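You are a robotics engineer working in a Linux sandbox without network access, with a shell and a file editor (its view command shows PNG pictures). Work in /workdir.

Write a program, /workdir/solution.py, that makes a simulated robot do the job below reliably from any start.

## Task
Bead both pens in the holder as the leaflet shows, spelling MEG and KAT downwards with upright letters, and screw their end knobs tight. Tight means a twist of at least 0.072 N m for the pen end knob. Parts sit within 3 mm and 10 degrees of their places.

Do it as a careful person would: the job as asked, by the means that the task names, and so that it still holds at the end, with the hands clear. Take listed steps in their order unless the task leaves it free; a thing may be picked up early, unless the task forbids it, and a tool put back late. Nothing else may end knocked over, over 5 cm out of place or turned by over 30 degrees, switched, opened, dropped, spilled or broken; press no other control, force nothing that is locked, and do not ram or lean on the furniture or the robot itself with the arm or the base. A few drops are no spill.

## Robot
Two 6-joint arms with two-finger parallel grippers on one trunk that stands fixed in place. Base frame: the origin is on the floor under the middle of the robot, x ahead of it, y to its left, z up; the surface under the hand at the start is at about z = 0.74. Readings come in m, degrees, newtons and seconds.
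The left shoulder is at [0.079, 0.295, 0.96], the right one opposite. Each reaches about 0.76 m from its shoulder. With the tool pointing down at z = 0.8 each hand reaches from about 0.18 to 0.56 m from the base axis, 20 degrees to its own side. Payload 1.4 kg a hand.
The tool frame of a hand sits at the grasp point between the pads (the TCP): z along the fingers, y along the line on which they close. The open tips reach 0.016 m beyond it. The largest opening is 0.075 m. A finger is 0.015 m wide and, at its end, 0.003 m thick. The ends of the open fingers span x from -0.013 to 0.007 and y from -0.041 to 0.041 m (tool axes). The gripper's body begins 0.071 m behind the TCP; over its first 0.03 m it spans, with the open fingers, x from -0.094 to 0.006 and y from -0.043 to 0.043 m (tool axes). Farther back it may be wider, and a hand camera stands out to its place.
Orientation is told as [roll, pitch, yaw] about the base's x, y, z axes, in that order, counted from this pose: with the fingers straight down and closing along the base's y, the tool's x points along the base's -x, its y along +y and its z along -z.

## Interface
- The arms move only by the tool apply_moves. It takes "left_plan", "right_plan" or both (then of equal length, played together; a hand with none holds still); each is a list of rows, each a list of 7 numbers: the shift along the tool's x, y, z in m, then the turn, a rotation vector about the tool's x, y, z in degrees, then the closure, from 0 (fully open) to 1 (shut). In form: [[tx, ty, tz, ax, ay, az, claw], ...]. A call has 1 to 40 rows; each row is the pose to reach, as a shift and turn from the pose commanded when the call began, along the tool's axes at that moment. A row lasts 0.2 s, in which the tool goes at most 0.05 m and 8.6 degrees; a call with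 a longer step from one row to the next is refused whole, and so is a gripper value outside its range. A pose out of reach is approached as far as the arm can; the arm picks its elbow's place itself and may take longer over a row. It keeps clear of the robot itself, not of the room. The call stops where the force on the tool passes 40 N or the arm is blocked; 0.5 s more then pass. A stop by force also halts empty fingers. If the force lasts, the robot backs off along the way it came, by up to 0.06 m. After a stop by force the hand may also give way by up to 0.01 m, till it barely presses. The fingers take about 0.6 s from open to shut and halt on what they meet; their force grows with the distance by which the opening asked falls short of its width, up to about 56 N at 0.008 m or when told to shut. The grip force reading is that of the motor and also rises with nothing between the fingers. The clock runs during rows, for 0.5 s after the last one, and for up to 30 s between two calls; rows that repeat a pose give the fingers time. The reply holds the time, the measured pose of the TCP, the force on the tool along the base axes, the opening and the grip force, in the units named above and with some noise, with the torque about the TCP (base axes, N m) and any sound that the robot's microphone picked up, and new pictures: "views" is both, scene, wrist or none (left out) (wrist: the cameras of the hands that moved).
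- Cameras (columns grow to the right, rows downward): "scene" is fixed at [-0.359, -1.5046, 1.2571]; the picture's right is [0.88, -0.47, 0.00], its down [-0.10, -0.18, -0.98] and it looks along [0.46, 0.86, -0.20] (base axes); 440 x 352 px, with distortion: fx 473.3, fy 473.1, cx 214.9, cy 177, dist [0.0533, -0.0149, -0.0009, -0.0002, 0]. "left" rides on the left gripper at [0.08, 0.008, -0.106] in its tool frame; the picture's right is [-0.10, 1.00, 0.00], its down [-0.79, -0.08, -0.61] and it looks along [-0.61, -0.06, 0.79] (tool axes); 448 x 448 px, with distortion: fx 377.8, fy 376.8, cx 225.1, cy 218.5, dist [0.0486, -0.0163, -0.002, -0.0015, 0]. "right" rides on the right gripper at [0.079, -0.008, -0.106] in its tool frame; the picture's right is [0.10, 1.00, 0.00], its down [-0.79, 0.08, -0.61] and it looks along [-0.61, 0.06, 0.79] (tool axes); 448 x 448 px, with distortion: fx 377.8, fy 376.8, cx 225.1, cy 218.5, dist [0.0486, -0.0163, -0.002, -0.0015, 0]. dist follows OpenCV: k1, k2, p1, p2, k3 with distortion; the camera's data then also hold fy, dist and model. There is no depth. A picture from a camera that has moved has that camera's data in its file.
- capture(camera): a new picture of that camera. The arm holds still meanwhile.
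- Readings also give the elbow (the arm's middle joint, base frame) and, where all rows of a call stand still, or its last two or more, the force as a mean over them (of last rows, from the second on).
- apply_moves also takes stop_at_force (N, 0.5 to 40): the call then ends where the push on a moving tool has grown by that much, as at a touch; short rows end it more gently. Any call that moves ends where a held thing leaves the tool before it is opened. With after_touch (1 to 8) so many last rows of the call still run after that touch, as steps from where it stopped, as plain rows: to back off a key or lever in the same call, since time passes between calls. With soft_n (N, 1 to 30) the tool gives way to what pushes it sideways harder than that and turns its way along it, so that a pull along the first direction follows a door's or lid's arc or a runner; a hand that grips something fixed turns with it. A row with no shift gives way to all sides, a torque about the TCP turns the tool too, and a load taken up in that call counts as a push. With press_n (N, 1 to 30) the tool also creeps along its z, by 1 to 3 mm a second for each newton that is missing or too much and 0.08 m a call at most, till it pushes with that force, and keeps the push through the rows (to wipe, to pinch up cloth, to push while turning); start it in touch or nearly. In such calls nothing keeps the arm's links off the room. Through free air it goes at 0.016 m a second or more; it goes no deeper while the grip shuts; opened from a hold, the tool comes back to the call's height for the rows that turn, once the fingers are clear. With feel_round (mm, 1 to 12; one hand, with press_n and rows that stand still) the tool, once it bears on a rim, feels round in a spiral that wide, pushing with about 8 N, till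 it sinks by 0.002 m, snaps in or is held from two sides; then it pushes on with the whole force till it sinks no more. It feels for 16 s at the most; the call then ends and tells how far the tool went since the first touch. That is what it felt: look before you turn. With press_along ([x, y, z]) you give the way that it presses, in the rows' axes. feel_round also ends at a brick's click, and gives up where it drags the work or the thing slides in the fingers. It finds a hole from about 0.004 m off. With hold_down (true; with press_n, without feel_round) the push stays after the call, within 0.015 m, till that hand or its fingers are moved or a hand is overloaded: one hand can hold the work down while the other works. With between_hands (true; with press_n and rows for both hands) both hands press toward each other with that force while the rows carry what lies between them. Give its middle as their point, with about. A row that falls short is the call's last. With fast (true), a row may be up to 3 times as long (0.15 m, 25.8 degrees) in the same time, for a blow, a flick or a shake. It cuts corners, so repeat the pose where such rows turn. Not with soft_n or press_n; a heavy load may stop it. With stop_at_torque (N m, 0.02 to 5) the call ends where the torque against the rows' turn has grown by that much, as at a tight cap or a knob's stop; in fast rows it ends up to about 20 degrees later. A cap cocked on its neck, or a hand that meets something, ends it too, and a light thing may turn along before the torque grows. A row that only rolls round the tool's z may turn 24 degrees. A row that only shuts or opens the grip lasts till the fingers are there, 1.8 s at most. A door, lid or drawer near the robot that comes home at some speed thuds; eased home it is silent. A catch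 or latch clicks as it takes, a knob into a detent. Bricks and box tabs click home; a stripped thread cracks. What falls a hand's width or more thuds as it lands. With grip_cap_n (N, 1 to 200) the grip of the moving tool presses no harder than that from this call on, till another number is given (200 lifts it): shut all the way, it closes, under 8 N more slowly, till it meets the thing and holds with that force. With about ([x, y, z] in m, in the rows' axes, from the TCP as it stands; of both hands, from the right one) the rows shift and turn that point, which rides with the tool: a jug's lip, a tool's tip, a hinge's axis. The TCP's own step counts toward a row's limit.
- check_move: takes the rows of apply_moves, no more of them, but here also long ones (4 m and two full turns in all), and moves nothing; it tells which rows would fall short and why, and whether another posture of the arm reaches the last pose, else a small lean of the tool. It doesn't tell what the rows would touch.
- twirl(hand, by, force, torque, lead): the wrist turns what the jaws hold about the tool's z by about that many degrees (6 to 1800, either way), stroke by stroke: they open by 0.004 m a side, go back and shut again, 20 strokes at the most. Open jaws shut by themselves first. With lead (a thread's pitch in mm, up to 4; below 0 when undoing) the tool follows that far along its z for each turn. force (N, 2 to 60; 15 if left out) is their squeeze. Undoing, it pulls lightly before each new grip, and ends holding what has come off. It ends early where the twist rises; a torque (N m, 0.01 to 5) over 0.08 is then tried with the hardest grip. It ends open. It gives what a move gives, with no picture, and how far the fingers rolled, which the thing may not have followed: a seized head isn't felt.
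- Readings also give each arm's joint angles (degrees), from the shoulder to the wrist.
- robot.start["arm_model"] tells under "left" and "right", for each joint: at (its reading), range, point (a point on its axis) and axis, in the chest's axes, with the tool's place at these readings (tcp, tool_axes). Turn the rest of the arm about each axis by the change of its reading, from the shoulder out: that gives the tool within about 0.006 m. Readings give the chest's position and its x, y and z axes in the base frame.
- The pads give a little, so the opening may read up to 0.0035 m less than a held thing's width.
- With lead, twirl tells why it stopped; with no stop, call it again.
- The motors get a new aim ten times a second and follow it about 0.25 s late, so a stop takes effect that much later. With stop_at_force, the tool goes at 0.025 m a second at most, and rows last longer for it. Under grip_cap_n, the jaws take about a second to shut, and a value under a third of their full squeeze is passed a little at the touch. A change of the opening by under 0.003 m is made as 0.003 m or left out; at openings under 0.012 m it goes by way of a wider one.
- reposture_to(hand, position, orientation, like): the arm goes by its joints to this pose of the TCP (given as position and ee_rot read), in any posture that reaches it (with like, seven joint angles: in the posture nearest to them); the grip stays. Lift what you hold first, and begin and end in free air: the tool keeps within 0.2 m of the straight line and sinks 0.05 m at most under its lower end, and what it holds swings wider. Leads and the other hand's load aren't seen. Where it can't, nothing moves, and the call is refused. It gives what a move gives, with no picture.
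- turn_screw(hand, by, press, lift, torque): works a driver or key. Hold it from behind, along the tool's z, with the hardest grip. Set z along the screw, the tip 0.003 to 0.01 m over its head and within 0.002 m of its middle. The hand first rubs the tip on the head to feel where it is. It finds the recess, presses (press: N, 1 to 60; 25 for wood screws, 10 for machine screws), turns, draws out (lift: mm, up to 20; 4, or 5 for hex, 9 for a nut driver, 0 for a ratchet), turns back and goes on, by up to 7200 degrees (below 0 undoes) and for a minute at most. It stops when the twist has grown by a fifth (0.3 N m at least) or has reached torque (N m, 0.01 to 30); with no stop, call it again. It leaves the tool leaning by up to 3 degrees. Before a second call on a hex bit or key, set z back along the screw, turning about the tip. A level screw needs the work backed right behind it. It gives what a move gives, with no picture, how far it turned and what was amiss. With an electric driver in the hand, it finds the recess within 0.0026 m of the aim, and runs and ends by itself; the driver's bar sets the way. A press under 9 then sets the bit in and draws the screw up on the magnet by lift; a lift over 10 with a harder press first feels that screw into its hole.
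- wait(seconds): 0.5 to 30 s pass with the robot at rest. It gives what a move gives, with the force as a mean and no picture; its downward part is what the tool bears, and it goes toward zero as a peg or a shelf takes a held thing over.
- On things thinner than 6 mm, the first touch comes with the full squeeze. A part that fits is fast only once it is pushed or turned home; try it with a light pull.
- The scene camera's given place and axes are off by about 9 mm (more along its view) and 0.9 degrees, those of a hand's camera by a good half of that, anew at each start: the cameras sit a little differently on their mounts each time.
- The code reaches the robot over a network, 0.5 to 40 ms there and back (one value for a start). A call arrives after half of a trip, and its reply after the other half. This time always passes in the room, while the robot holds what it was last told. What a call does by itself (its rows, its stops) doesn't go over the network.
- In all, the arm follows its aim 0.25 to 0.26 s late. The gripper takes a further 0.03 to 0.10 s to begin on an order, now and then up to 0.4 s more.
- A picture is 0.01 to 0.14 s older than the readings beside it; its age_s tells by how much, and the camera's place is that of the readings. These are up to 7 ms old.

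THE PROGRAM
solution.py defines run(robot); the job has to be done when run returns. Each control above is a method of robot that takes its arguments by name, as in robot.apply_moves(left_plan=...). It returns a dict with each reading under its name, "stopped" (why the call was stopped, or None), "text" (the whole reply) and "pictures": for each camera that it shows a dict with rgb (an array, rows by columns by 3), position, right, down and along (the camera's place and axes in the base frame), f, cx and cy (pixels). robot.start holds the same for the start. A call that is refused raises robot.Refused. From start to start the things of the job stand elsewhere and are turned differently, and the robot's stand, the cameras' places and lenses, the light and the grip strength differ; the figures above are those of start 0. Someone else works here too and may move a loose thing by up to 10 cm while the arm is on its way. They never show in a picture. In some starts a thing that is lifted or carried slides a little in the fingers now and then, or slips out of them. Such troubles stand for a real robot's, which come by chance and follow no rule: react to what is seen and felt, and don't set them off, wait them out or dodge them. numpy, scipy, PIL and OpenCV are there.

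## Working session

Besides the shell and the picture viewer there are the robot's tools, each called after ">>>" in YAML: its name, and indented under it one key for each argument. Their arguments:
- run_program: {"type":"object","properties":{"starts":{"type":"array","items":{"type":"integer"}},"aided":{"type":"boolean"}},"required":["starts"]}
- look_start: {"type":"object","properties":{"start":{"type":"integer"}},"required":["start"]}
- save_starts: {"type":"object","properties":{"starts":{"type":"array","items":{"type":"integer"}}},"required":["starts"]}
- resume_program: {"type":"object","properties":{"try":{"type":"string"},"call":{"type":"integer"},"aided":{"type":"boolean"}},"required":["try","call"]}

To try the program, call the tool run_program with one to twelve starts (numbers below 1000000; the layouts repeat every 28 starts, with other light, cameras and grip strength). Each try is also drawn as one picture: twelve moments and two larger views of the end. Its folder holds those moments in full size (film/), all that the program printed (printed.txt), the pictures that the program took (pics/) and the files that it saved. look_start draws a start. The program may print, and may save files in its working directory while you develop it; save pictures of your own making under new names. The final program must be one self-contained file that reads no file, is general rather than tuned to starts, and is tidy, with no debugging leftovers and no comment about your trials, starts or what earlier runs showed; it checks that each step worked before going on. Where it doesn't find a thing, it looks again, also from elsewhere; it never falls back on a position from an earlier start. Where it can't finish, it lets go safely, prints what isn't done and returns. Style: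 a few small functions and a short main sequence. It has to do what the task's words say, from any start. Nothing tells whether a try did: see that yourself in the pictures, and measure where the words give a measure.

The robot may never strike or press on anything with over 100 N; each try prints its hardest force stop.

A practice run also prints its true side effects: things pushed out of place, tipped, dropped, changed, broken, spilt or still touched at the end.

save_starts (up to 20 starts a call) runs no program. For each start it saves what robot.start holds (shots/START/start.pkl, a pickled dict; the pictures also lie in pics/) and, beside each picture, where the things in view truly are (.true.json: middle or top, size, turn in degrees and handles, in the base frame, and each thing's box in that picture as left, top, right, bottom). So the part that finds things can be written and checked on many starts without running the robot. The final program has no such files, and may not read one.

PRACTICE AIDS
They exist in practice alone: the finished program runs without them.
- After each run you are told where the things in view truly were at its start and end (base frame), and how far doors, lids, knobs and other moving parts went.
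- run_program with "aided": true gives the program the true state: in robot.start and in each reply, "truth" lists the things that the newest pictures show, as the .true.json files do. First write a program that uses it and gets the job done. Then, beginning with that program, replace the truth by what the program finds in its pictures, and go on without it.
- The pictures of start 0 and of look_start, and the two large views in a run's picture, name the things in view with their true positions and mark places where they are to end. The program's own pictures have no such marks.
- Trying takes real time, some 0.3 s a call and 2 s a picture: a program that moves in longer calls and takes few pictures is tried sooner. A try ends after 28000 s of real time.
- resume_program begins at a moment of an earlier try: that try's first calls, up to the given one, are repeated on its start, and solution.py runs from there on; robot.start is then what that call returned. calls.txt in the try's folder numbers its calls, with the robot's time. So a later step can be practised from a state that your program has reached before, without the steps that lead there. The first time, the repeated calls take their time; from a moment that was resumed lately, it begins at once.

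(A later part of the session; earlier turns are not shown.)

```bash
cd /workdir && cat > tools/brief.sh <<'EOF'
#!/bin/bash
# brief.sh RUN [extra grep -v pattern]
grep -v "checkpoint\|  grasp\|\] piece\|rod \[\|\] hold\|\] lower\| way \|\] block\|\] pen \|finger str\|calibration\|\] left \[\|\] right \[\|${2:-zzzz}" runs/$1/notes.txt | grep -v "^ \|^Trace\|^$" | sed "s/array(//; s/'yaw', //; s/'tilt', //; s/  */ /g; s/\[ /[/g" | cut -c1-170
EOF
chmod +x tools/brief.sh; tools/brief.sh 024_start36 "\] pick\|\] stroke" ; grep "stroke\|  knob" runs/024_start36/notes.txt | cut -c1-220 | sed -n '1,200p' | awk 'NR<=14 || NR>=26' | head -60
```

```text
[64] STEP the teal pen into the holder
[70] examine pen teal [1.3 0. -2.1] 1.06 true ([6., -5., 1.]), -120.0, 90, 2, 5)
[86] sits teal teal [-0.1 -0.4 -0.4] 1.57 true ([8., -4., -1.]), -150.0, 0, 0, 0)
[86] STEP the pink pen into the holder
[93] examine pen pink [-0.3 0.5 -2.3] 1.29 true ([8., -5., 1.]), -120.0, 90, 0, 0)
[126] sits pink pink [-0.1 0.7 -0.9] 1.56 true ([8., -4., -1.]), -90.0, 0, 0, 0)
[126] STEP the white bead onto the pink pen
[133] examine white -> white [0.3515 0.0287 0.7453] [0.9 0.5 -1.9] up 1.0 1.43 true ([7., -4., 2.]), 49.0, -12, 0, 0)
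[162] sits white grey [0.1 1.3 -0.8] 1.75 true ([8., -2., 0.]), 91.0, 0, 2, 0)
[162] STEP the black bead onto the teal pen
[170] examine black -> black [0.5943 0.0516 0.7466] [0.2 0.7 -0.7] up 1.0 0.81 true ([7., -5., 0.]), 11.0, 0, 0, 0)
[198] sits black black [-0.4 -1.6 -0.5] 1.14 true ([9., -5., 0.]), 69.0, 0, 1, 0)
[198] STEP the green bead onto the pink pen
[206] examine green -> green [0.355 -0.2335 0.7435] [2.1 -1.9 -1.9] up 1.0 1.83 true ([4., -1., 3.]), 54.0, 55, 0, 0)
[234] sits green green [0.2 1.7 -1.1] 1.77 true ([8., -2., 0.]), 90.0, 0, 1, 0)
[234] STEP the blue bead onto the teal pen
[242] examine blue -> blue [0.6598 -0.1248 0.7466] [1.1 1.8 -1.5] up 1.0 1.61 true ([5., -6., 0.]), 39.0, 40, 0, 0)
[295] sits blue blue [0.1 0. 0.2] 1.68 true ([10., -5., 0.]), -1.0, 0, 2, 0)
[295] STEP the yellow bead onto the pink pen
[303] examine yellow -> yellow [0.3616 -0.1303 0.7441] [2.2 -0.7 -2.2] up 1.0 1.84 true ([5., -3., 3.]), -120.0, 61, 0, 0)
[329] sits yellow yellow [-0.5 -1.5 -1.6] 1.69 true ([6., -5., 0.]), -92.0, 0, 1, 0)
[329] STEP the purple bead onto the teal pen
[337] examine purple -> purple [0.5661 0.0177 0.7416] [1.2 9.5 -5.9] up 1.0 1.44 true ([6., -14., 5.]), -81.0, 7, 0, 0)
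[337] travel right [0.566 0.013 0.767] gap 5
[369] MISSED
[390] MISSED
[434] MISSED
[470] MISSED
[471] TROUBLE the purple piece does not go onto the teal pen
[473] set down purple [0.2668 -0.056 0.747 ] 0.1 h/t/r/slant [15. 40. 0. 1.]
[473] travel right [0.265 -0.06 0.783] gap -12
[482] sits purple blue [-0.3 1. -4.1] 0.85 true ([-226., -81., -112.]), -114.0, 0, 0, 0)
[482] NOT SEATED
[489] examine purple -> purple [0.2639 -0.0624 0.7443] [-2.7 -7.7 -2.6] up 1.0 1.83 true ([7., -5., 3.]), -114.0, 67, 0, 0)
[531] sits purple purple [-0.4 0.8 -1.7] 1.55 true ([5., -5., 0.]), -179.0, 0, 2, 0)
[531] STEP the red bead onto the pink pen
[535] travel left [0.418 -0.008 0.796] gap 5
[539] examine red -> red [0.436 -0.0082 0.7449] [1.7 -0.1 -1.4] up 1.0 1.76 true ([6., -4., 2.]), -104.0, -14, 0, 0)
[562] sits red red [-0.2 -0.6 -0.9] 1.95 true ([6., -6., 0.]), -90.0, 0, 2, 0)
[562] STEP the orange bead onto the teal pen
[570] examine orange -> orange [0.4445 -0.2443 0.7455] [1.5 0.5 -1.4] up 1.0 1.81 true ([6., -5., 1.]), 59.0, 60, 0, 0)
[611] sits orange orange [-0.2 0.2 -1.8] 1.92 true ([5., -4., 0.]), -3.0, 0, 2, 0)
[611] STEP the white bead onto the pink pen
[619] examine white -> knob [0.4043 -0.1777 0.7452] [2.8 -0.5 -2.1] up 1.0 0.84 true ([64., -25., 11.]), 89.0, 5, 0, 0)
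[626] examine white -> knob [0.495 -0.4799 0.7448] [0.7 -2.9 -2.6] up 0.0 1.16 true ([-27., 277., 11.]), 89.0, 86, 0, 90)
[632] examine knob -> knob [0.4702 -0.0692 0.7558] [-0.4 0.6 0. ] up 1.0 0.89 true ([8., -4., 0.]), 75.0, 4, 0, 0)
[637] travel left [0.621 0.116 0.797] gap 6
[639] examine black -> black [0.6377 0.111 0.7465] [0.8 0.1 -1. ] up 1.0 0.94 true ([6., -4., 1.]), 156.0, 15, 0, 0)
[645] examine knob -> knob [0.4529 -0.1972 0.7519] [3.9 2.8 -3.4] up 1.0 0.66 true ([15., -6., 4.]), 89.0, 0, 0, 0)
[714] examine white -> knob [0.4041 -0.1772 0.7455] [2.9 -0.1 -2.1] up 1.0 0.81 true ([64., -26., 11.]), 89.0, -5, 0, 0)
[720] examine knob -> knob [0.4721 -0.0696 0.7549] [1. -0.8 0.3] up 1.0 0.99 true ([6., -3., 1.]), 75.0, 0, 0, 0)
[726] examine black -> black [0.6377 0.1117 0.7467] [1.2 0.8 -1.5] up 1.0 0.93 true ([6., -5., 0.]), 156.0, 20, 0, 0)
[732] examine knob -> knob [0.4623 -0.1982 0.7553] [2.7 0.4 -1. ] up 1.0 1.08 true ([6., -5., 1.]), 89.0, -4, 0, 0)
[739] examine knob -> knob [0.4946 -0.4797 0.7448] [-0.9 -1.6 -3.7] up 0.0 1.18 true ([-27., 277., 11.]), 89.0, 86, 0, 90)
[739] TROUBLE no white piece was found within reach
[742] sits white grey [-0.5 -2.1 -4.2] 0.75 true ([7., -5., -56.]), 90.0, 0, 2, 0)
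[742] STEP the black bead onto the teal pen
[749] examine black -> black [0.6383 0.1102 0.7462] [0.5 -1.5 -0.6] up 1.0 1.0 true ([6., -3., 1.]), 156.0, 7, 0, 0)
[792] sits black black [-0.3 -0.4 -2.2] 1.4 true ([5., -4., 0.]), -168.0, 0, 2, 0)
[792] STEP a knob tight onto the pink pen
[800] examine knob -> knob [0.4684 -0.0698 0.7571] [-3.7 -0.2 2.2] up 1.0 0.94 true ([10., -3., -1.]), 75.0, 5, 0, 0)
[826] sits knob grey [0. -2.1 -1.6] 0.38 true ([96., -29., -159.]), 22.0, 0, 90, 0)
[826] NOT SEATED
[834] examine knob -> knob [0.405 -0.1776 0.7448] [0.9 -0.4 -0.7] up 1.0 0.85 true ([63., -25., 11.]), 89.0, -5, 0, 0)
[869] sits knob orange [-0.6 -5.8 1.9] 0.84 true ([96., -29., -159.]), 22.0, 0, 90, 0)
[869] NOT SEATED
[877] examine knob -> knob [0.4622 -0.1991 0.755 ] [-0.1 -1. -0.4] up 1.0 1.17 true ([6., -4., 1.]), 89.0, -17, 0, 0)
[911] sits knob grey [0.6 2.3 1.9] 1.24 true ([12., -4., 0.]), 136.0, 0, 2, 0)
[919] tighten left 0.0 20 40 [1.1 2.9 0.9] 0.93 true ([11., -7., -1.]), 136.0, 0, 2, 2)
[1007] knob [('pink', 0.746, -93.0, 0), ('white', 0.824, 85.0, 0), ('green', 0.838, 85.0, 0), ('yellow', 0.852, -97.0, 0), ('red', 0.866, -97.0, 0), ('white', 0.88, -33.0
[1091] knob [('pink', 0.746, -90.0, 1), ('white', 0.824, 89.0, 1), ('green', 0.838, 89.0, 1), ('yellow', 0.852, -94.0, 1), ('red', 0.866, -94.0, 1), ('white', 0.88, -30.0
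[1177] knob [('pink', 0.746, -95.0, 0), ('white', 0.824, 82.0, 0), ('green', 0.838, 82.0, 0), ('yellow', 0.852, -101.0, 0), ('red', 0.866, -101.0, 0), ('white', 0.88, -40
[1266] knob [('pink', 0.746, -95.0, 0), ('white', 0.824, 82.0, 0), ('green', 0.838, 80.0, 0), ('yellow', 0.852, -105.0, 0), ('red', 0.866, -107.0, 0), ('white', 0.88, -49
[1355] knob [('pink', 0.746, 147.0, 0), ('white', 0.824, -37.0, 0), ('green', 0.838, -40.0, 0), ('yellow', 0.852, 135.0, 0), ('red', 0.866, 133.0, 0), ('white', 0.88, -17
[1408] TROUBLE the knob does not come tight
[1410] travel left [0.2 0.3 1.06] gap -2
[1413] sits knob grey [-0.5 -1.9 -3.4] 1.67 true ([10., -7., -5.]), -127.0, 0, 2, 0)
[1420] tighten left 0.0 20 40 [-2.1 0. 1.8] 1.07 true ([12., -7., -6.]), -127.0, 0, 2, 1)
[1424] TROUBLE the hand was stopped while turning the knob
[1426] travel left [0.2 0.3 1.06] gap 1
[1429] sits knob grey [-0.3 0.9 -2.3] 1.55 true ([12., -4., -5.]), -127.0, 0, 2, 0)
[1436] tighten left 0.0 20 40 [-0.6 2.7 1.7] 1.07 true ([13., -7., -6.]), -127.0, 0, 2, 2)
[1443] TROUBLE the hand was stopped while turning the knob
[1445] travel left [0.2 0.3 1.06] gap -1
[1448] sits knob grey [-1.1 0.4 -5.8] 1.52 true ([5., -5., -5.]), -127.0, 0, 2, 0)
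[1455] tighten left 0.0 20 40 [-7.5 3. 2.4] 1.06 true ([13., -8., -7.]), -127.0, 0, 2, 1)
[1461] TROUBLE the hand was stopped while turning the knob
[1463] travel left [0.2 0.3 1.06] gap 1
[1464] GIVING UP Traceback (most recent call last):
sol.Trouble: the knob of the pink pen is not tight
[928] stroke 20 0.0126 18.2 [0.07, 0.03, 0.08, 0.08, 0.08, 0.06] 0.067 -inf [-7.7, 0.9, -1.7]
[939] stroke 20 0.0129 17.8 [0.09, 0.07, 0.07, 0.07, 0.08, 0.11] 0.082 -inf [-7.7, 0.4, -2.5]
[950] stroke 20 0.0129 17.7 [-0.01, 0.04, 0.07, 0.07, 0.08, 0.11] 0.06 -inf [2.2, -1.6, -0.3]
[964] stroke 20 0.0129 17.4 [0.06, 0.09, 0.09, 0.09, 0.09, 0.05] 0.078 -inf [-7.4, 1.6, 0.1]
[974] stroke 20 0.0129 16.2 [0.1, 0.13, 0.11, 0.07, 0.08, 0.03] 0.087 0.014 [-6.1, 0.3, -3.0]
[984] stroke 20 0.0129 15.9 [0.04, 0.1, 0.08, 0.04, 0.05, 0.04] 0.058 -0.02 [-5.6, 0.5, -2.9]
[994] stroke 20 0.0133 16.6 [0.05, 0.06, 0.05, 0.1, 0.1, 0.06] 0.07 -0.003 [-4.7, 0.3, -1.1]
[1004] stroke 20 0.0129 16.7 [0.04, 0.08, 0.11, 0.06, 0.09, 0.07] 0.075 0.005 [-5.3, 0.4, -1.8]
[1007]   knob [('pink', 0.746, -93.0, 0), ('white', 0.824, 85.0, 0), ('green', 0.838, 85.0, 0), ('yellow', 0.852, -97.0, 0), ('red', 0.866, -97.0, 0), ('white', 0.88, -33.0, 0), ('pen', 0.897, 148.0, 0)]
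[1015] stroke 20 0.0133 16.3 [0.13, 0.06, 0.09, 0.08, 0.06, 0.08] 0.083 0.011 [-8.9, 1.5, -2.8]
[1025] stroke 20 0.0133 16.1 [0.08, 0.09, 0.09, 0.11, 0.02, 0.05] 0.073 -0.002 [-6.6, 0.7, -2.4]
[1036] stroke 20 0.0129 16.9 [0.03, 0.04, 0.06, 0.08, 0.09, 0.07] 0.062 -0.012 [-7.5, 0.1, -2.0]
[1046] stroke 20 0.0126 16.3 [0.08, 0.07, 0.05, 0.06, 0.07, 0.04] 0.062 -0.012 [-5.8, 0.3, -1.7]
[1056] stroke 20 0.0129 16.9 [0.1, 0.08, 0.09, 0.06, 0.1, 0.09] 0.087 0.015 [-5.1, -0.1, -2.2]
[1174] stroke 20 0.0126 17.7 [0.11, 0.08, 0.06, 0.06, 0.1, 0.08] 0.082 0.007 [-7.4, 0.4, -1.7]
[1177]   knob [('pink', 0.746, -95.0, 0), ('white', 0.824, 82.0, 0), ('green', 0.838, 82.0, 0), ('yellow', 0.852, -101.0, 0), ('red', 0.866, -101.0, 0), ('white', 0.88, -40.0, 0), ('pen', 0.894, -140.0, 0)]
[1186] stroke 20 0.0129 16.5 [0.07, 0.04, 0.07, 0.07, 0.09, 0.1] 0.073 -0.003 [3.7, -3.2, 0.4]
[1197] stroke 20 0.0133 18.1 [0.09, 0.07, 0.13, 0.15, 0.16, 0.1] 0.117 0.042 [-6.2, 1.3, -1.6]
[1207] stroke 20 0.0129 19.9 [0.1, 0.16, 0.11, 0.08, 0.09, 0.13] 0.112 0.036 [-3.6, -0.9, -1.9]
[1217] stroke 20 0.0129 20.0 [0.02, 0.16, 0.14, 0.13, 0.07, 0.12] 0.107 0.03 [-9.3, 1.7, -3.3]
[1228] stroke 20 0.0129 18.0 [0.08, 0.13, 0.11, 0.11, 0.11, 0.13] 0.112 0.034 [-4.3, 0.1, -0.3]
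[1238] stroke 20 0.0129 17.8 [0.07, 0.16, 0.15, 0.1, 0.09, 0.13] 0.117 0.038 [2.1, -0.7, 1.7]
[1250] stroke 20 0.0129 18.3 [0.08, 0.09, 0.17, 0.11, 0.14, 0.16] 0.125 0.047 [-8.9, 1.7, 0.4]
[1262] stroke 30 0.0129 30.8 [0.17, 0.25, 0.03, 0.14, 0.18, 0.27] 0.173 0.095 [-7.7, 1.5, 1.2]
[1266]   knob [('pink', 0.746, -95.0, 0), ('white', 0.824, 82.0, 0), ('green', 0.838, 80.0, 0), ('yellow', 0.852, -105.0, 0), ('red', 0.866, -107.0, 0), ('white', 0.88, -49.0, 0), ('pen', 0.894, 78.0, 0)]
[1274] stroke 40 0.0126 33.2 [0.27, 0.24, 0.13, 0.05, 0.1, 0.16] 0.158 0.079 [-7.1, 0.1, -0.4]
[1287] stroke 200 0.0126 57.9 [0.16, 0.19, 0.05, -0.04, 0.08, 0.14] 0.097 0.017 [-3.8, -0.8, -0.1]
[1297] stroke 20 0.0129 18.9 [0.16, 0.1, 0.12, 0.1, 0.09, 0.14] 0.118 0.038 [-8.6, 0.1, -0.6]
[1310] stroke 20 0.0129 18.8 [0.04, 0.13, 0.1, 0.18, 0.14, 0.12] 0.118 0.038 [-9.6, 1.1, -2.7]
[1320] stroke 20 0.0129 18.7 [0.09, 0.1, 0.13, 0.17, 0.14, 0.11] 0.123 0.042 [-2.1, 0.3, -1.5]
[1331] stroke 20 0.0129 18.9 [0.14, 0.09, 0.11, 0.14, 0.15, 0.07] 0.117 0.035 [-9.0, 1.5, -3.6]
[1342] stroke 20 0.0129 18.4 [0.16, 0.11, 0.16, 0.13, 0.13, 0.06] 0.125 0.043 [-6.0, -0.2, -2.2]
[1352] stroke 20 0.0129 18.2 [0.14, 0.04, 0.08, 0.12, 0.13, 0.12] 0.105 0.023 [5.7, -1.4, 2.2]
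[1355]   knob [('pink', 0.746, 147.0, 0), ('white', 0.824, -37.0, 0), ('green', 0.838, -40.0, 0), ('yellow', 0.852, 135.0, 0), ('red', 0.866, 133.0, 0), ('white', 0.88, -171.0, 0), ('pen', 0.894, -53.0, 0)]
[1363] stroke 20 0.0133 18.1 [0.11, 0.11, 0.07, 0.17, 0.12, 0.13] 0.118 0.036 [-6.9, 1.5, -1.9]
[1373] stroke 20 0.0133 18.5 [0.16, 0.13, 0.06, 0.14, 0.19, 0.11] 0.132 0.048 [-6.4, -0.2, -2.0]
[1384] stroke 30 0.0129 30.5 [0.16, 0.17, 0.07, 0.15, 0.15, 0.15] 0.142 0.057 [-9.1, -0.2, -0.3]
[1395] stroke 40 0.0129 33.7 [0.22, 0.16, 0.13, 0.16, 0.19, 0.19] 0.175 0.088 [-8.6, 2.5, -0.4]
[1406] stroke 200 0.0122 58.0 [0.21, 0.18, 0.05, -0.03, 0.04, 0.11] 0.093 0.007 [-5.7, -1.1, 0.4]
```

```bash
cd /workdir && for s in 35 33 40 29; do echo == $s; tools/brief.sh 024_start$s "xxx" | head -48; done
```

```text
== 35
[64] STEP the teal pen into the holder
[70] examine pen teal [0.3 1.2 -0.1] 1.4 true ([-6., 2., 0.]), -86.0, -56, 2, 2)
[72] pick teal [-0.4 -1.8 -3.3] 1.44 1.4
[86] sits teal teal [-0.2 -1.1 -0.2] 1.33 true ([-3., 2., -1.]), -90.0, 0, 0, 0)
[86] STEP the pink pen into the holder
[93] examine pen pink [-2.9 1.7 -0.5] 1.51 true ([-2., 1., 1.]), -86.0, -56, 0, 0)
[95] pick pink [0.2 -2.3 1.4] 1.47 1.51
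[109] sits pink pink [-0.1 -0.8 -0.4] 1.66 true ([-3., 2., -1.]), -90.0, 0, 0, 0)
[109] STEP the white bead onto the pink pen
[116] examine white -> white [0.4318 0.1065 0.7464] [0.4 0.3 -0.3] up 1.0 1.65 true ([-4., 3., 1.]), -93.0, -4, 0, 0)
[118] pick white [-0.5 -0.8 -0.1] 1.61 1.65
[148] sits white grey [0. -0.1 0.2] 1.2 true ([-1., 2., 0.]), -68.0, 0, 1, 0)
[148] STEP the black bead onto the teal pen
[150] travel left [0.589 0.09 0.797] gap 5
[152] travel left [0.585 0.077 0.798] gap 5
[156] examine black -> black [0.5928 0.0793 0.7481] [0.3 1. 1.9] up 1.0 0.59 true ([-5., 3., -1.]), -114.0, -4, 0, 0)
[158] pick black [-2.9 -1.3 -6.8] 0.87 0.59
[170] TROUBLE the black piece is not in the fingers
[174] travel left [0.2 0.3 1.06] gap 2
[177] sits black black [-0. 0.5 -1.2] 0.62 true ([103., -21., -84.]), 152.0, 0, 0, 0)
[177] STEP the green bead onto the pink pen
[184] examine green -> green [0.3343 -0.1591 0.7456] [1.2 -1.6 0.3] up 1.0 1.85 true ([-3., 4., 1.]), 115.0, 24, 0, 0)
[186] pick green [0.2 0.1 -0. ] 1.36 1.85
[206] sits green green [0. -0.2 0.1] 1.38 true ([-1., 2., 0.]), -180.0, 0, 1, 0)
[206] STEP the blue bead onto the teal pen
[214] examine blue -> blue [0.4453 -0.1542 0.7456] [2.1 -1.4 -0.4] up 1.0 1.84 true ([-5., 5., 1.]), -123.0, 57, 0, 0)
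[216] pick blue [-0.7 -1. 0.2] 1.81 1.84
[238] sits blue black [0.4 0.2 2.4] 0.61 true ([-3., 2., -14.]), -90.0, 0, 0, 0)
[238] NOT SEATED
[302] TROUBLE no blue piece was found within reach
[304] sits blue black [0.6 1.6 2.2] 0.62 true ([-3., 2., -14.]), -90.0, 0, 0, 0)
[304] NOT SEATED
[367] TROUBLE no blue piece was found within reach
[369] sits blue black [0.5 1.3 2.1] 0.64 true ([-3., 2., -14.]), -90.0, 0, 0, 0)
[369] NOT SEATED
[432] TROUBLE no blue piece was found within reach
[434] sits blue black [0.3 1.5 0.7] 0.63 true ([-3., 2., -14.]), -90.0, 0, 0, 0)
[434] NOT SEATED
[434] GIVING UP Traceback (most recent call last):
sol.Trouble: the blue piece is not in its place
== 33
[64] STEP the teal pen into the holder
[70] examine pen teal [-0.7 -2.4 -1.1] 1.32 true ([-3., 4., 0.]), -78.0, -48, 2, 3)
[72] pick teal [0.2 0.1 1.4] 1.48 1.32
[93] sits teal teal [-0.2 1.4 -0.5] 1.72 true ([-2., 2., -1.]), -150.0, 0, 0, 0)
[93] STEP the pink pen into the holder
[100] examine pen pink [-1.6 -2. -1.1] 1.32 true ([-2., 4., 0.]), -78.0, -48, 0, 0)
[163] TROUBLE no pink piece was found within reach
[165] sits pink grey [-0.1 0.4 -0.6] 0.38 true ([-64., 139., -1.]), -78.0, 0, 0, 0)
[165] NOT SEATED
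[234] examine pen pink [-1.4 -0.5 -0. ] 1.4 true ([-3., 3., 1.]), -78.0, -48, 0, 0)
[236] pick pink [0.3 -0.2 -1.2] 1.68 1.4
[252] sits pink red [0. -0.2 -0.4] 1.47 true ([-4., 2., -1.]), -150.0, 0, 1, 0)
[252] NOT SEATED
[259] examine pen pink [-2. 0.5 -1.3] 1.43 true ([-2., 3., -1.]), -150.0, -120, 1, 2)
[261] pick pink [0.1 1. -0. ] 1.52 1.43
[266] travel left [0.502 0.088 0.866] gap 5
[272] travel left [0.466 0.084 0.882] gap 8
[274] sits pink pink [-0. 0.4 0. ] 1.57 true ([-3., 2., -1.]), -150.0, 0, 0, 0)
[274] STEP the white bead onto the pink pen
[281] examine white -> knob [0.255 -0.0148 0.7475] [-0. 0. -0.] up 1.0 0.03 true ([166., -88., 9.]), 95.0, 1, 0, 0)
[287] examine black -> black [0.438 0.1328 0.7467] [-0.8 0.5 -0.6] up 1.0 1.05 true ([-3., 2., 0.]), 33.0, 7, 0, 0)
[290] TROUBLE the left arm was held up on its way
[293] sits white grey [-0. 0.5 -1.1] 0.6 true ([-200., -155., -84.]), -63.0, 0, 0, 0)
[293] STEP the black bead onto the teal pen
[300] examine black -> black [0.4385 0.1325 0.7464] [0.5 -0.3 -0.4] up 1.0 1.12 true ([-3., 2., 1.]), 33.0, 8, 0, 0)
[302] pick black [-0.5 -0.1 -0.7] 0.97 1.12
[351] GIVING UP Traceback (most recent call last):
sol.Trouble: the left arm was held up on its way
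[354] Traceback (most recent call last):
sol.Trouble: the left arm was held up on its way
During handling of the above exception, another exception occurred:
sol.Trouble: the left arm was held up on its way
== 40
[64] STEP the teal pen into the holder
[70] examine pen teal [1. 0.4 -1.1] 1.58 true ([3., -7., 1.]), -81.0, -50, 2, 2)
[72] pick teal [-0.5 -0.5 -3.8] 1.49 1.58
[112] TROUBLE the teal pen does not go into its hole
[112] travel left [0.568 0.187 0.858] gap -1
[118] travel left [0.2 0.3 1.06] gap 0
[121] sits teal black [0.3 0.7 1.1] 0.42 true ([73., 164., -1.]), -111.0, 0, 4, 0)
[121] NOT SEATED
[128] examine pen teal [-4. 1.8 -0.8] 1.56 true ([4., -7., 1.]), -111.0, -80, 4, 5)
[130] pick teal [0. 0.2 -1.2] 1.73 1.56
[135] travel left [0.495 0.017 0.868] gap 7
[143] travel left [0.465 0.018 0.861] gap 8
[145] sits teal teal [-0.1 -0.8 -1.6] 1.48 true ([2., -6., -1.]), -90.0, 0, 2, 0)
[145] STEP the pink pen into the holder
[152] examine pen pink [-0.6 1.1 -1.7] 1.55 true ([4., -8., 1.]), -82.0, -50, 0, 0)
[154] pick pink [-0.3 0.2 -2.3] 1.39 1.55
[165] travel left [0.464 0.099 0.861] gap 7
[167] sits pink pink [-0.1 -0. -1.8] 1.45 true ([4., -6., -1.]), -90.0, 0, 0, 0)
[167] STEP the white bead onto the pink pen
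[174] examine white -> knob [0.4206 -0.0063 0.7433] [2.1 -2.3 -4.1] up 0.0 0.96 true ([-51., 49., 5.]), -132.0, 179, 0, 90)
[180] examine white -> knob [0.3337 -0.1842 0.7448] [0.1 1.4 -2.3] up 1.0 0.64 true ([161., 26., 11.]), -87.0, 0, 0, 0)
[187] examine white -> knob [0.5034 -0.48 0.7414] [2.3 -5.7 -5.9] up 0.0 1.11 true ([-8., 322., 15.]), -87.0, -178, 0, 90)
[190] travel left [0.431 0.068 0.795] gap 1
[194] examine black -> black [0.4492 0.0691 0.7426] [2.5 -1.2 -2.9] up 1.0 0.82 true ([-0., -4., 4.]), 6.0, -4, 0, 0)
[200] examine knob -> knob [0.368 0.0474 0.7453] [1.2 -0.4 -0.8] up 1.0 0.93 true ([2., -4., 3.]), -132.0, 8, 0, 0)
[206] examine knob -> knob [0.4779 -0.148 0.7592] [-6.4 4.5 6.4] up 1.0 0.58 true ([17., -10., -3.]), -87.0, -1, 0, 0)
[212] examine black -> black [0.3213 -0.0501 0.7423] [1.8 -1.8 -3.6] up 1.0 1.63 true ([-0., -3., 5.]), 44.0, 2, 0, 0)
[281] examine white -> knob [0.4199 -0.0062 0.7435] [2.2 -1.9 -4.7] up 0.0 0.96 true ([-50., 49., 4.]), -132.0, 174, 0, 90)
[287] examine white -> knob [0.3343 -0.1843 0.7454] [0.5 1.5 -0.8] up 1.0 0.62 true ([161., 26., 11.]), -87.0, 3, 0, 0)
[294] examine white -> knob [0.503 -0.4798 0.7416] [1.2 -5.3 -6.4] up 0.0 1.09 true ([-8., 322., 14.]), -87.0, -178, 0, 90)
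[297] travel left [0.43 0.067 0.795] gap 2
[301] examine black -> black [0.449 0.0697 0.7428] [2.4 -0.2 -2.6] up 1.0 0.87 true ([0., -5., 4.]), 6.0, 12, 0, 0)
[307] examine knob -> knob [0.3678 0.0474 0.7452] [1.3 -0.3 -1.2] up 1.0 0.9 true ([2., -4., 3.]), -132.0, 6, 0, 0)
[313] examine knob -> knob [0.4923 -0.1497 0.7547] [7.8 2.5 0.7] up 1.0 1.07 true ([3., -8., 1.]), -87.0, -10, 0, 0)
[319] examine black -> black [0.321 -0.0497 0.7428] [1.8 -1.3 -3.2] up 1.0 1.58 true ([0., -3., 4.]), 44.0, 8, 0, 0)
[326] examine knob -> knob [0.4325 -0.3677 0.7606] [-6.7 5.6 8.5] up 0.0 0.91 true ([62., 210., -5.]), -87.0, -118, 0, 90)
[326] TROUBLE no white piece was found within reach
[329] sits white grey [-0.2 0.5 -2.3] 0.63 true ([-80., -105., -84.]), -68.0, 0, 0, 0)
[329] STEP the black bead onto the teal pen
[330] travel left [0.439 0.097 0.786] gap 7
[332] travel left [0.433 0.067 0.792] gap -2
[336] examine black -> black [0.4486 0.0689 0.7436] [-0.4 -0.8 0.8] up 1.0 0.83 true ([0., -4., 3.]), 6.0, 12, 0, 0)
[338] pick black [-0.3 0.3 -0.5] 0.84 0.83
[380] GIVING UP Traceback (most recent call last):
sol.Trouble: the left arm was held up on its way
[382] travel left [0.2 0.3 1.06] gap 6
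== 29
[64] STEP the teal pen into the holder
[70] examine pen teal [0.3 -2.4 -2.2] 1.04 true ([6., -2., 2.]), -92.0, -62, 2, 2)
[72] pick teal [-0.3 0.1 -0.5] 1.24 1.04
[85] travel right [0.457 0.017 0.882] gap 7
[87] sits teal teal [-0. 1.3 -0.5] 1.29 true ([7., -3., -1.]), -149.0, 0, 0, 0)
[87] STEP the pink pen into the holder
[94] examine pen pink [-1.8 0.8 -1.8] 1.23 true ([9., -5., 1.]), -92.0, -62, 0, 0)
[96] pick pink [-0.4 -1.8 -1.6] 1.25 1.23
[110] sits pink pink [0.1 0.3 0.1] 1.46 true ([6., -3., -1.]), -90.0, 0, 2, 0)
[110] STEP the white bead onto the pink pen
[117] examine white -> white [0.5541 -0.0615 0.7545] [0.3 -0.3 -1.5] up 1.0 1.38 true ([5., -3., 1.]), 59.0, -1, 0, 0)
[119] pick white [0.2 -0.6 -1.1] 1.05 1.38
[149] MISSED
[179] MISSED
[203] MISSED
[222] MISSED
[223] TROUBLE the white piece does not go onto the pink pen
[225] set down white [0.2684 -0.0567 0.747 ] 0.3 h/t/r/slant [15. 45. 0. 2.]
[225] travel right [0.267 -0.061 0.78 ] gap -2
[233] sits white grey [-0.2 1.6 -2.1] 0.61 true ([-224., -151., -84.]), 88.0, 0, 0, 0)
[233] STEP the black bead onto the teal pen
[240] examine black -> black [0.6255 0.0029 0.7455] [2. 1. -2.1] up 1.0 1.06 true ([3., -5., 2.]), -19.0, 2, 0, 0)
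[242] pick black [-0.4 0.5 -0.1] 0.98 1.06
[283] GIVING UP Traceback (most recent call last):
sol.Trouble: the right arm was held up on its way
```

```bash
cd /workdir && cat parts/30_shot.py parts/32_shapes.py parts/35_fit.py
```

```text
# ---------------------------------------------------------------- pictures

def sample(picture, pixels):
    pixels = np.asarray(pixels, np.float32)
    values = cv2.remap(picture, pixels.reshape(-1, pixels.shape[-2], 2), None, cv2.INTER_LINEAR)
    return values.reshape(pixels.shape[:-1] + picture.shape[2:])


class Shot:
    """A picture of a hand camera, with the arm's state when it was taken."""

    def __init__(self, arm, picture):
        self.arm, self.motors, self.told, self.width = arm, arm.motors, arm.told, arm.read("grip_width")
        self.rgb = np.asarray(picture["rgb"], np.uint8)
        self.lens = np.array([[picture["f"], 0, picture["cx"]], [0, picture["fy"], picture["cy"]], [0, 0, 1]])
        self.distortion, self.screens = np.asarray(picture["dist"], float), arm.screens
        self.place()

    def place(self, play=0.0):
        self.tool = self.arm.correction(self.motors, play) @ self.told

    @property
    def camera(self):
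        return self.tool @ self.arm.mount

    @property
    def eye(self):
        return self.camera[:3, 3]

    def from_hand(self):
        """The same shot with the tool's frame in place of the base frame."""
        view = copy(self)
        view.tool, view.screens = np.eye(4), []
        return view

    def pixels(self, points):
        seen = (points - self.eye) @ self.camera[:3, :3]
        x, y = np.moveaxis(np.clip(seen[..., :2] / np.maximum(seen[..., 2:], MM), -1.2, 1.2), -1, 0)
        k1, k2, p1, p2, _ = self.distortion
        r2 = x * x + y * y
        radial = 1 + k1 * r2 + k2 * r2 * r2
        bent = [x * radial + 2 * p1 * x * y + p2 * (r2 + 2 * x * x), y * radial + 2 * p2 * x * y + p1 * (r2 + 2 * y * y)]
        return np.stack(bent, -1) * np.diag(self.lens)[:2] + self.lens[:2, 2]

    def sights(self, pixels):
        """The directions of pixels in the camera's frame."""
        flat = cv2.undistortPoints(np.reshape(pixels, (-1, 1, 2)).astype(float), self.lens, self.distortion)[:, 0]
        return unit(np.c_[flat, np.ones(len(flat))])

    @cached_property
    def lab(self):
        return cv2.cvtColor(np.float32(self.rgb * self.arm.balance / 255), cv2.COLOR_RGB2Lab)

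    @cached_property
    def spottiness(self):
        """How well each pixel is ringed by edges that face it from about a bead's radius."""
        reach = np.moveaxis(np.mgrid[-16:17, -16:17], 0, -1)[..., ::-1]
        sides = []
        for x, y, _ in ring(1, corners=12):
            facing = np.sqrt(np.maximum(self.slopes @ np.float32([x * x - y * y, 2 * x * y, y * y - x * x]), 0))
            ray = np.exp(-((reach @ [x, y] - 8.5) / 4.5) ** 4 - (reach @ [-y, x] / 2) ** 2)
            sides.append(np.log1p(cv2.filter2D(facing, -1, ray / ray.sum()).clip(0)))
        return np.sort(sides, 0)[:6].mean(0)

    @cached_property
    def slopes(self):
        smooth = cv2.GaussianBlur(self.lab, (0, 0), 0.7)
        dx, dy = cv2.Scharr(smooth, -1, 1, 0) / 32, cv2.Scharr(smooth, -1, 0, 1) / 32
        return np.dstack([(dx * dx).sum(2), 2 * (dx * dy).sum(2), (dy * dy).sum(2)])

    def edges(self, pixels, normals):
        """The energy of the edges across the normals at some pixels; that of the grain is under 1."""
        x, y = normals.T
        energy = (sample(self.slopes, pixels) * np.c_[x * x, x * y, y * y]).sum(-1)
        return np.maximum(energy, 0) / 4

    @cached_property
    def clear(self):
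        """Where the picture is free of the gripper."""
        mask = self.without(both_fingers(FINGER, self.width) + PALM, self.tool)
        return cv2.erode(mask, np.ones((9, 9), np.uint8), borderValue=0)

    def without(self, parts, frame):
        mask = np.ones(self.rgb.shape[:2], np.uint8)
        for part in parts:
            hull = cv2.convexHull(self.pixels(carry(frame, part)).astype(np.float32))
            cv2.fillConvexPoly(mask, np.round(hull).astype(np.int32), 0)
        return mask

    def sees(self, points):
        seen = sample(self.clear, self.pixels(points)) > 0
        for box in self.screens:
            seen &= ~box.hides(points, self.eye)
        return seen

    def on_level(self, pixels, height):
        rays = self.sights(pixels) @ self.camera[:3, :3].T
        return self.eye + rays * (height - self.eye[2]) / np.minimum(rays[:, 2:], -1e-3)


# ---------------------------------------------------------------- shapes, as lists of convex parts

def ring(radius, height=0.0, corners=24):
    angles = np.arange(corners) * 2 * np.pi / corners
    return np.c_[radius * np.cos(angles), radius * np.sin(angles), np.full(corners, height)]


def lathed(*profile, corners=24):
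    return np.vstack([ring(radius, height, corners) for radius, height in profile])


def block(length, width, low, high):
    return np.array(list(product((-length / 2, length / 2), (-width / 2, width / 2), (low, high))))


def in_mm(*parts):
    return [part * MM for part in parts]


HOLES = [ring(2.65, 7), ring(2.65, -7)]
CUBE = in_mm(block(14, 14, -7, 7), block(14, 14, 7, 7), block(14, 14, -7, -7), *HOLES)
ROUND = in_mm(lathed(*[(np.sqrt(8.5 ** 2 - z ** 2), z) for z in np.linspace(-7, 7, 9)]), *HOLES)
KNOB = in_mm(lathed((7, -7.7), (7, 2), (6.4, 4.6), (5.2, 6.4), (3, 7.5), (0, 7.8)), ring(7, -7.7))
# A pen has its origin at its foot; the blocks have theirs in the middle of their tops.
PEN_LENGTH, COLLAR, BEAD, PEN_FOOT = 155 * MM, 78 * MM, 14 * MM, TABLE + 6 * MM
PEN = in_mm(lathed((0.5, 0), (6.35, 12), (6.35, 76), corners=6), ring(6.25, 78), lathed((2, 78), (2, 148)), lathed((2.1, 148), (2.1, 153.7), (1, 155)))
SOCKETS, RACK_HOLES = np.array([40 * Y, -40 * Y]) * MM, np.array([35 * Y, -35 * Y]) * MM
DOT = np.array([-28, 0, -20]) * MM
HOLDER = in_mm(block(50, 150, -46, 0), block(50, 150, 0, 0), *[ring(6.9, corners=6) + socket / MM for socket in SOCKETS])
RACK = in_mm(block(60, 130, -40, 0), block(60, 130, 0, 0))
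BOARD = in_mm(block(152, 152, -6, 0), block(152, 152, 0, 0))

FINGER_EDGES = in_mm(np.array([[6.4, 2.5, 13.9], [6.35, 7.4, -13.4]]), np.array([[6.35, 7.4, -13.4], [6.2, 22.6, -49.6]]),
                     np.array([[6.4, -0.3, 13.9], [-3.2, 0, 14.4], [-15.7, 0, 1.8], [-32.4, 1.2, -16.4], [6.4, 1, -16.6]]))
FINGER = in_mm(np.array([[6.4, 2.5, 13.9], [6.4, -0.3, 13.9], [-3.2, 0, 14.4], [-3.2, 2.5, 14.4], [6.4, 7.4, -13.4],
                         [6.4, 0.8, -13.4], [-29.5, 1, -13.4], [-29.5, 6, -13.4]]),
               np.array([[6.4, 7.4, -13.4], [6.4, 0.8, -13.4], [-29.5, 1, -13.4], [-29.5, 6, -13.4], [6.2, 25, -55],
                         [6.2, 25, -75], [6.2, 3.5, -75], [-72, 3.5, -60], [-72, 20, -60]]))
PALM = in_mm(np.array(list(product((-60, 8), (-48, 48), (-100, -67)))))


def both_fingers(parts, width):
    return [(part + width / 2 * Y) * [1, side, 1] for part in parts for side in (1, -1)]


# ---------------------------------------------------------------- fitting shapes to edges

def outline(shot, parts, frame, most=90):
    """Points along the outlines of a shape's parts, in its own frame, and the normals there in the picture."""
    points, normals = [], []
    for part in parts:
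        pixels = shot.pixels(carry(frame, part))
        corners = cv2.convexHull(pixels.astype(np.float32), returnPoints=False)[:, 0]
        corners = np.r_[corners, corners[0]]
        sides = np.diff(pixels[corners], axis=0)
        way = np.r_[0, np.cumsum(np.linalg.norm(sides, axis=1))]
        stops = np.linspace(0, way[-1], int(np.clip(way[-1] / 1.5, 8, most)), endpoint=False)
        points.append(np.stack([np.interp(stops, way, column) for column in part[corners].T], -1))
        normals.append(unit(sides[np.searchsorted(way, stops, "right") - 1] @ [[0, -1], [1, 0]]))
    points, normals = np.vstack(points), np.vstack(normals)
    seen = shot.sees(carry(frame, points))
    return points[seen], normals[seen]


def fit(shots, parts, guess, doubt, reach=2.0, wobble=0.6, most=90):
    """The pose near a guess that lays a shape's outlines on the edges in the shots, and their mean strength.

    doubt is the spread of the guess, as six numbers or as independent rows of shift and turn. Edges are
    sought within reach pixels at first, and each shot as a whole may lie off by wobble pixels.
    """
    doubt = np.diag(doubt) if np.ndim(doubt) == 1 else np.asarray(doubt)
    size, probes = len(doubt), np.linspace(-2.5, 2.5, 21)[:, None]
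    state, nudges = np.zeros(size + 2 * len(shots)), np.r_[np.zeros((1, size)), 0.01 * np.eye(size)]
    for blur in np.r_[np.geomspace(reach, 0.6, int(4 + 4 * np.log(reach / 0.6))), 0.6, 0.6]:
        frames = shifted(guess, (state[:size] + nudges) @ doubt)
        pull, stiffness, strengths = -state, np.eye(len(state)), [np.zeros(1)]
        for k, shot in enumerate(shots):
            points, normals = outline(shot, parts(shot) if callable(parts) else parts, frames[0], most)
            if not len(points):
                continue
            own = slice(size + 2 * k, size + 2 * k + 2)
            pixels = shot.pixels(carry(frames, points)) + wobble * state[own]
            rates = np.zeros((len(points), len(state)))
            rates[:, :size], rates[:, own] = ((pixels[1:] - pixels[0]) * normals).sum(-1).T / 0.01, wobble * normals
            energy = shot.edges(pixels[0] + blur * probes[..., None] * normals, normals)
            belief = (1 + energy) * np.exp(-probes ** 2 / 2)
            belief /= belief.sum(0)
            middle = (belief * probes).sum(0)
            sharpness = np.clip(1 - (belief * (probes - middle) ** 2).sum(0), 0.3, 1)
            pull = pull + rates.T @ middle / blur
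            stiffness = stiffness + (rates.T * sharpness) @ rates / blur ** 2
            strengths.append(0.5 * np.log1p(energy[10]))
        state = state + np.linalg.solve(stiffness, pull)
    return shifted(guess, state[:size] @ doubt), np.concatenate(strengths).mean()


def spot(shot, parts, guess, reach):
    """The guess, shifted across the view by up to reach, to where a shape's outlines meet the strongest edges."""
    points, normals = outline(shot, parts, guess)
    if not len(points):
        return guess
    points = carry(guess, points)
    pixel = (points.mean(0) - shot.eye) @ shot.camera[:3, 2] / shot.lens[0, 0]
    steps = np.arange(-int(reach / pixel), int(reach / pixel) + 1)
    shifts = np.array(list(product(steps, steps)))
    scores = np.log1p(shot.edges(shot.pixels(points) + shifts[:, None], normals)).mean(1)
    best = shifts[np.argmax(scores - 0.2 * (shifts ** 2).sum(1) * (pixel / reach) ** 2)]
    return pose(shot.camera[:3, :2] @ best * pixel) @ guess


def upright(across, up=0.0, yaw=0.0, lean=0.0):
    """The doubt about a standing thing's pose."""
    return np.array([across, across, up, lean, lean, yaw])
```

```bash
cd /workdir && cat parts/50_find.py
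```

```text
# ---------------------------------------------------------------- finding things

CELL = 2 * MM
GRID = np.moveaxis(np.mgrid[0.12:0.86:CELL, -0.52:0.64:CELL, 0:1], 0, -1)[:, :, 0]
HUES = {"red": 0, "orange": 24, "yellow": 48, "green": 134, "teal": 184, "blue": 222, "purple": 268, "pink": 332}


def overhead(shots, layer, points):
    """The median of a layer of the pictures at some points; 0 where fewer than two shots see them."""
    values = np.sort([np.where(shot.sees(points), sample(layer(shot), shot.pixels(points)), np.nan) for shot in shots], 0)
    count = np.isfinite(values).sum(0, keepdims=True)
    return np.where(count > 1, np.take_along_axis(values, np.maximum(count - 1, 0) // 2, 0), 0)[0].astype(np.float32)


def peaks(scores, apart, least):
    """The cells that score highest in their surroundings, best first."""
    smooth = cv2.GaussianBlur(scores, (0, 0), 0.7)
    cells = np.argwhere((smooth == cv2.dilate(smooth, np.ones((int(2 * apart / CELL) + 1,) * 2))) & (smooth > least))
    return sorted(map(tuple, cells), key=lambda cell: -smooth[cell])


def watching(shots, place, most=8):
    """The nearest shots that see a place."""
    around = place + ring(4 * MM, corners=4)
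    return sorted((shot for shot in shots if shot.sees(around).all()), key=lambda shot: np.linalg.norm(shot.eye - place))[:most]


def colour_at(shots, place):
    """The name of the colour of a small thing, or grey."""
    disc = np.vstack([ring(radius * MM, corners=12) for radius in (2, 3.5, 5)])
    colours, light = [], []
    for shot in shots:
        seen = sample(shot.rgb, shot.pixels(place + disc @ shot.camera[:3, :3].T))
        colours.append(seen * shot.arm.balance)
        light.append(seen.mean(1) / np.median(shot.rgb[shot.clear > 0]))
    colours = np.vstack(colours)
    fullness = np.ptp(colours, axis=1) / (colours.max(1) + 20)
    if np.percentile(fullness, 70) < 0.2:
        return "black" if np.median(light) < 0.65 else "grey"
    telling = colours[(fullness >= np.median(fullness)) & (colours.max(1) <= max(240, np.median(colours.max(1))))]
    hues = cv2.cvtColor(np.float32(telling[None]), cv2.COLOR_RGB2HSV)[0, :, 0]
    return min(HUES, key=lambda name: np.minimum(np.abs(wrap(hues - HUES[name], 360)), 30).sum())


def woodness(shot):
    _, red, yellow = np.moveaxis(shot.lab, -1, 0)
    return np.float32((yellow > 12) & (red > -0.3 * yellow) & (red < yellow))


def lightness(shot):
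    return shot.lab[..., 0] - np.median(shot.lab[..., 0][shot.clear > 0])


def find_block(shots, shape, layer, where=True):
    """The pose of a block that stands out from the table in a layer of the pictures; its x points away from the robot."""
    size = np.ptp(shape[0], axis=0)
    points = GRID + (TABLE + size[2]) * Z
    seen = np.minimum(overhead(shots, layer, points), overhead(shots, layer, GRID + (TABLE + 5 * MM) * Z))
    yaws, scores = np.arange(-90, 90, 5) * DEG, []
    for yaw in yaws:
        beyond = Box(pose(axes=turn(Z, yaw)), size / 2).distance(GRID[:71, :71] * 2 - GRID[35, 35] * 2)
        inside, outside = beyond < 0, (beyond > 2 * CELL) & (beyond < 6 * CELL)
        kernel = cv2.resize(inside / inside.sum() - outside / outside.sum(), (141, 141))
        scores.append(cv2.filter2D(seen, -1, kernel))
    found = [(None, 0.0)]
    for cell in peaks(np.max(scores, 0) * where, 40 * MM, 0)[:3]:
        guess, own = pose(points[cell], turn(Z, yaws[np.argmax(scores, 0)[cell]])), watching(shots, points[cell], 12)
        guess, _ = fit(own, shape, guess, upright(4 * MM, 5 * MM, 3 * DEG), reach=8)
        found.append(fit(own, shape, guess, upright(MM, MM, DEG, DEG)))
    frame, strength = max(found, key=lambda result: result[1])
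    note('block', np.ptp(shape[0], axis=0), None if frame is None else frame[:3, 3], [round(f[1], 2) for f in found])
    if strength < 0.4:
        raise Trouble("the holder, the rack or the peg board was not found")
    return frame


def levelling(points, heights):
    """The shift and tip that bring some points to their known heights."""
    middle = points.mean(0)
    terms = np.c_[np.ones(len(points)), (points - middle)[:, :2]]
    plane = least_squares(lambda plane: softened((terms @ plane + points[:, 2] - heights) / MM), np.zeros(3), x_scale=MM).x
    return shifted(pose(middle), np.array([0, 0, plane[0], plane[2], -plane[1], 0])) @ pose(-middle)


def shape_of(name):
    return CUBE if name in LETTERS else KNOB if name == "knob" else ROUND


@dataclass(eq=False)
class Piece:
    """A bead or a knob; the z of its pose runs along its hole, towards its proper top."""
    name: str
    pose: np.ndarray
    strength: float = 0.0

    @property
    def shape(self):
        return shape_of(self.name)

    @property
    def place(self):
        return self.pose[:3, 3]

    @property
    def middle(self):
        """The point by which it is taken."""
        return self.place

    @property
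    def flats(self):
        """The directions, in its own frame, in which the pads can lie flat on it."""
        return np.r_[np.eye(3), -np.eye(3)] if self.shape is CUBE else ring(1, corners=72)

    @property
    def best_lean(self):
        """The tilt of the tool that suits it best."""
        return (47 if self.shape is PEN else 42 if self.shape is KNOB else 33) * DEG

    @property
    def mouth(self):
        return self.point(self.shape[0][:, 2].min())

    @property
    def stands(self):
        return (abs(self.pose[2, 2]) if self.shape is ROUND else self.pose[2, 2]) > 0.9

    def point(self, height):
        return self.place + height * self.pose[:3, 2]

    def carried(self, frame):
        return replace(self, pose=frame @ self.pose)

    def parts(self, shot):
        """The body, and the ends that are turned towards the camera."""
        towards = unit(shot.eye - self.place) @ self.pose[:3, 2]
        return self.shape[:1] + [end for end in self.shape[1:] if np.sign(end[0, 2]) * towards > 0.15]

    def fitted(self, shots, doubt, **options):
        frame, strength = fit(shots, self.parts, self.pose, doubt, **options)
        return replace(self, pose=frame, strength=strength)

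    def spotted(self, shot, reach, turns=(0, 0, 0)):
        """The piece where one shot shows it; its distance from the camera is left as it was."""
        rough = replace(self, pose=spot(shot, self.parts(shot), self.pose, reach))
        shifts = np.c_[across(rough.middle - shot.eye) * MM, np.zeros((2, 3))]
        return rough.fitted([shot], np.r_[shifts, np.diag(np.r_[0, 0, 0, turns])[3:]], wobble=0)


@dataclass(eq=False)
class Pen(Piece):
    """A pen, with the names of the beads on it."""
    beads: list = field(default_factory=list)
    shape, flats = PEN, ring(1, corners=12)[1::2]

    @property
    def middle(self):
        return self.point(58 * MM)

    @property
    def tip(self):
        return self.point(PEN_LENGTH)

    @property
    def seat(self):
        """The height over the foot at which the next bead comes to rest."""
        return COLLAR + BEAD * len(self.beads)

    def parts(self, shot):
        stack = [shape_of(name)[0] + (COLLAR + (k + 0.5) * BEAD) * Z for k, name in enumerate(self.beads)]
        return PEN[:2] + stack + [np.maximum(part, [-1, -1, self.seat]) for part in PEN[2:]]


def stroke(*corners):
    return np.reshape(corners, (-1, 2))


# The letter on each colour of cube, as strokes in mm, and whether it is darker (-1) or lighter (1) than the cube.
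LETTERS = {"red": (1, [stroke(-3, -3.7, -3, 3.7, 0, -3.5, 3, 3.7, 3, -3.7)]),
           "yellow": (-1, [stroke(2.8, 3.5, -2.4, 3.5, -2.4, -3.5, 2.8, -3.5), stroke(-2.4, 0, 2.4, 0)]),
           "green": (1, [stroke(3, 2, 1.5, 3.6, -1, 3.6, -3.1, 1.6, -3.1, -1.6, -1, -3.6, 1.5, -3.6, 3.2, -2.3, 3.2, -0.3, 0.5, -0.3)]),
           "orange": (-1, [stroke(-2.5, 3.7, -2.5, -3.7), stroke(2.6, 3.7, -2.5, -1.2), stroke(-0.7, 0.5, 2.8, -3.7)]),
           "purple": (1, [stroke(-3.1, -3.7, 0, 3.7, 3.1, -3.7), stroke(-2, -1.6, 2, -1.6)]),
           "blue": (1, [stroke(-3, 3.5, 3, 3.5), stroke(0, 3.5, 0, -3.7)]),
           "pink": (1, [stroke(-2.5, -3.7, -2.5, 3.5, 2, 3.5, 2.7, 1.7, 2, 0, -2.5, 0), stroke(0.5, 0, 2.8, -3.7)])}
WAYS_UP = Rotation.from_rotvec(np.array([0 * X, X, -X, Y, -Y, 2 * X]) * np.pi / 2).as_matrix()


def pattern(values):
    return unit(np.ravel(values - np.mean(values)) + 1e-9)


def read_cube(shots, cube):
    """The cube with its pose turned so that its letters, as the shots show them, stand along z."""
    ink, strokes = LETTERS[cube.name]
    along, up = np.meshgrid(*[np.linspace(-5.5, 5.5, 23)] * 2)
    letter = cv2.polylines(np.zeros((23, 23), np.float32), [np.int32(16 * (2 * line + 11)) for line in strokes], False, ink, 2, shift=4)
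    letter, hole = (pattern(cv2.GaussianBlur(face, (0, 0), 1.3)) for face in (letter, -np.float32(np.hypot(along, up) < 2.7)))
    faces = [(turn(Z, k * np.pi / 2), letter) for k in range(4)] + [(turn(Y, side * np.pi / 2), hole) for side in (1, -1)]

    def likeness(frame):
        total = 0
        for (axes, expected), shot in product(faces, shots):
            face = frame @ pose(axes=axes)
            points = carry(face, np.dstack([np.full_like(up, 7), along, up]) * MM)
            width = unit(shot.eye - cube.place) @ face[:3, 0] / np.linalg.norm(shot.eye - cube.place)
            if width > 0.8 and shot.sees(points).all():
                total += width ** 2 * pattern(sample(shot.lab, shot.pixels(points))[..., 0]) @ expected
        return total

    frames = cube.pose @ pose(axes=WAYS_UP)
    return replace(cube, pose=max(frames, key=likeness))


def best_fit(shots, name, place):
    """A piece of some kind, fitted in the way that suits the shots best: standing, lying and turned."""
    if name in LETTERS:
        ways = [turn(Z, yaw * DEG) for yaw in (0, 30, 60)]
    else:
        ways = [np.eye(3)] + [turn(Z, yaw * DEG) @ turn(Y, np.pi / 2) for yaw in range(0, 360 if name == "knob" else 180, 45)]
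    fits = [Piece(name, pose(place, axes)).fitted(shots[:5], upright(2.5 * MM, MM, 15 * DEG), reach=3, most=24) for axes in ways]
    best = max(fits, key=lambda piece: piece.strength + 0.15 * piece.stands)
    if name in LETTERS:
        best = read_cube(shots, best)
    return best.fitted(shots, upright(MM, 1.5 * MM, 4 * DEG), reach=1.5)


def identify(shots, place):
    """The piece that lies about at a place."""
    colour = colour_at(shots, place)
    piece = best_fit(shots, "white" if colour == "grey" else colour, place)
    return best_fit(shots, "knob", place) if colour == "grey" and piece.strength < 1.35 else piece
```

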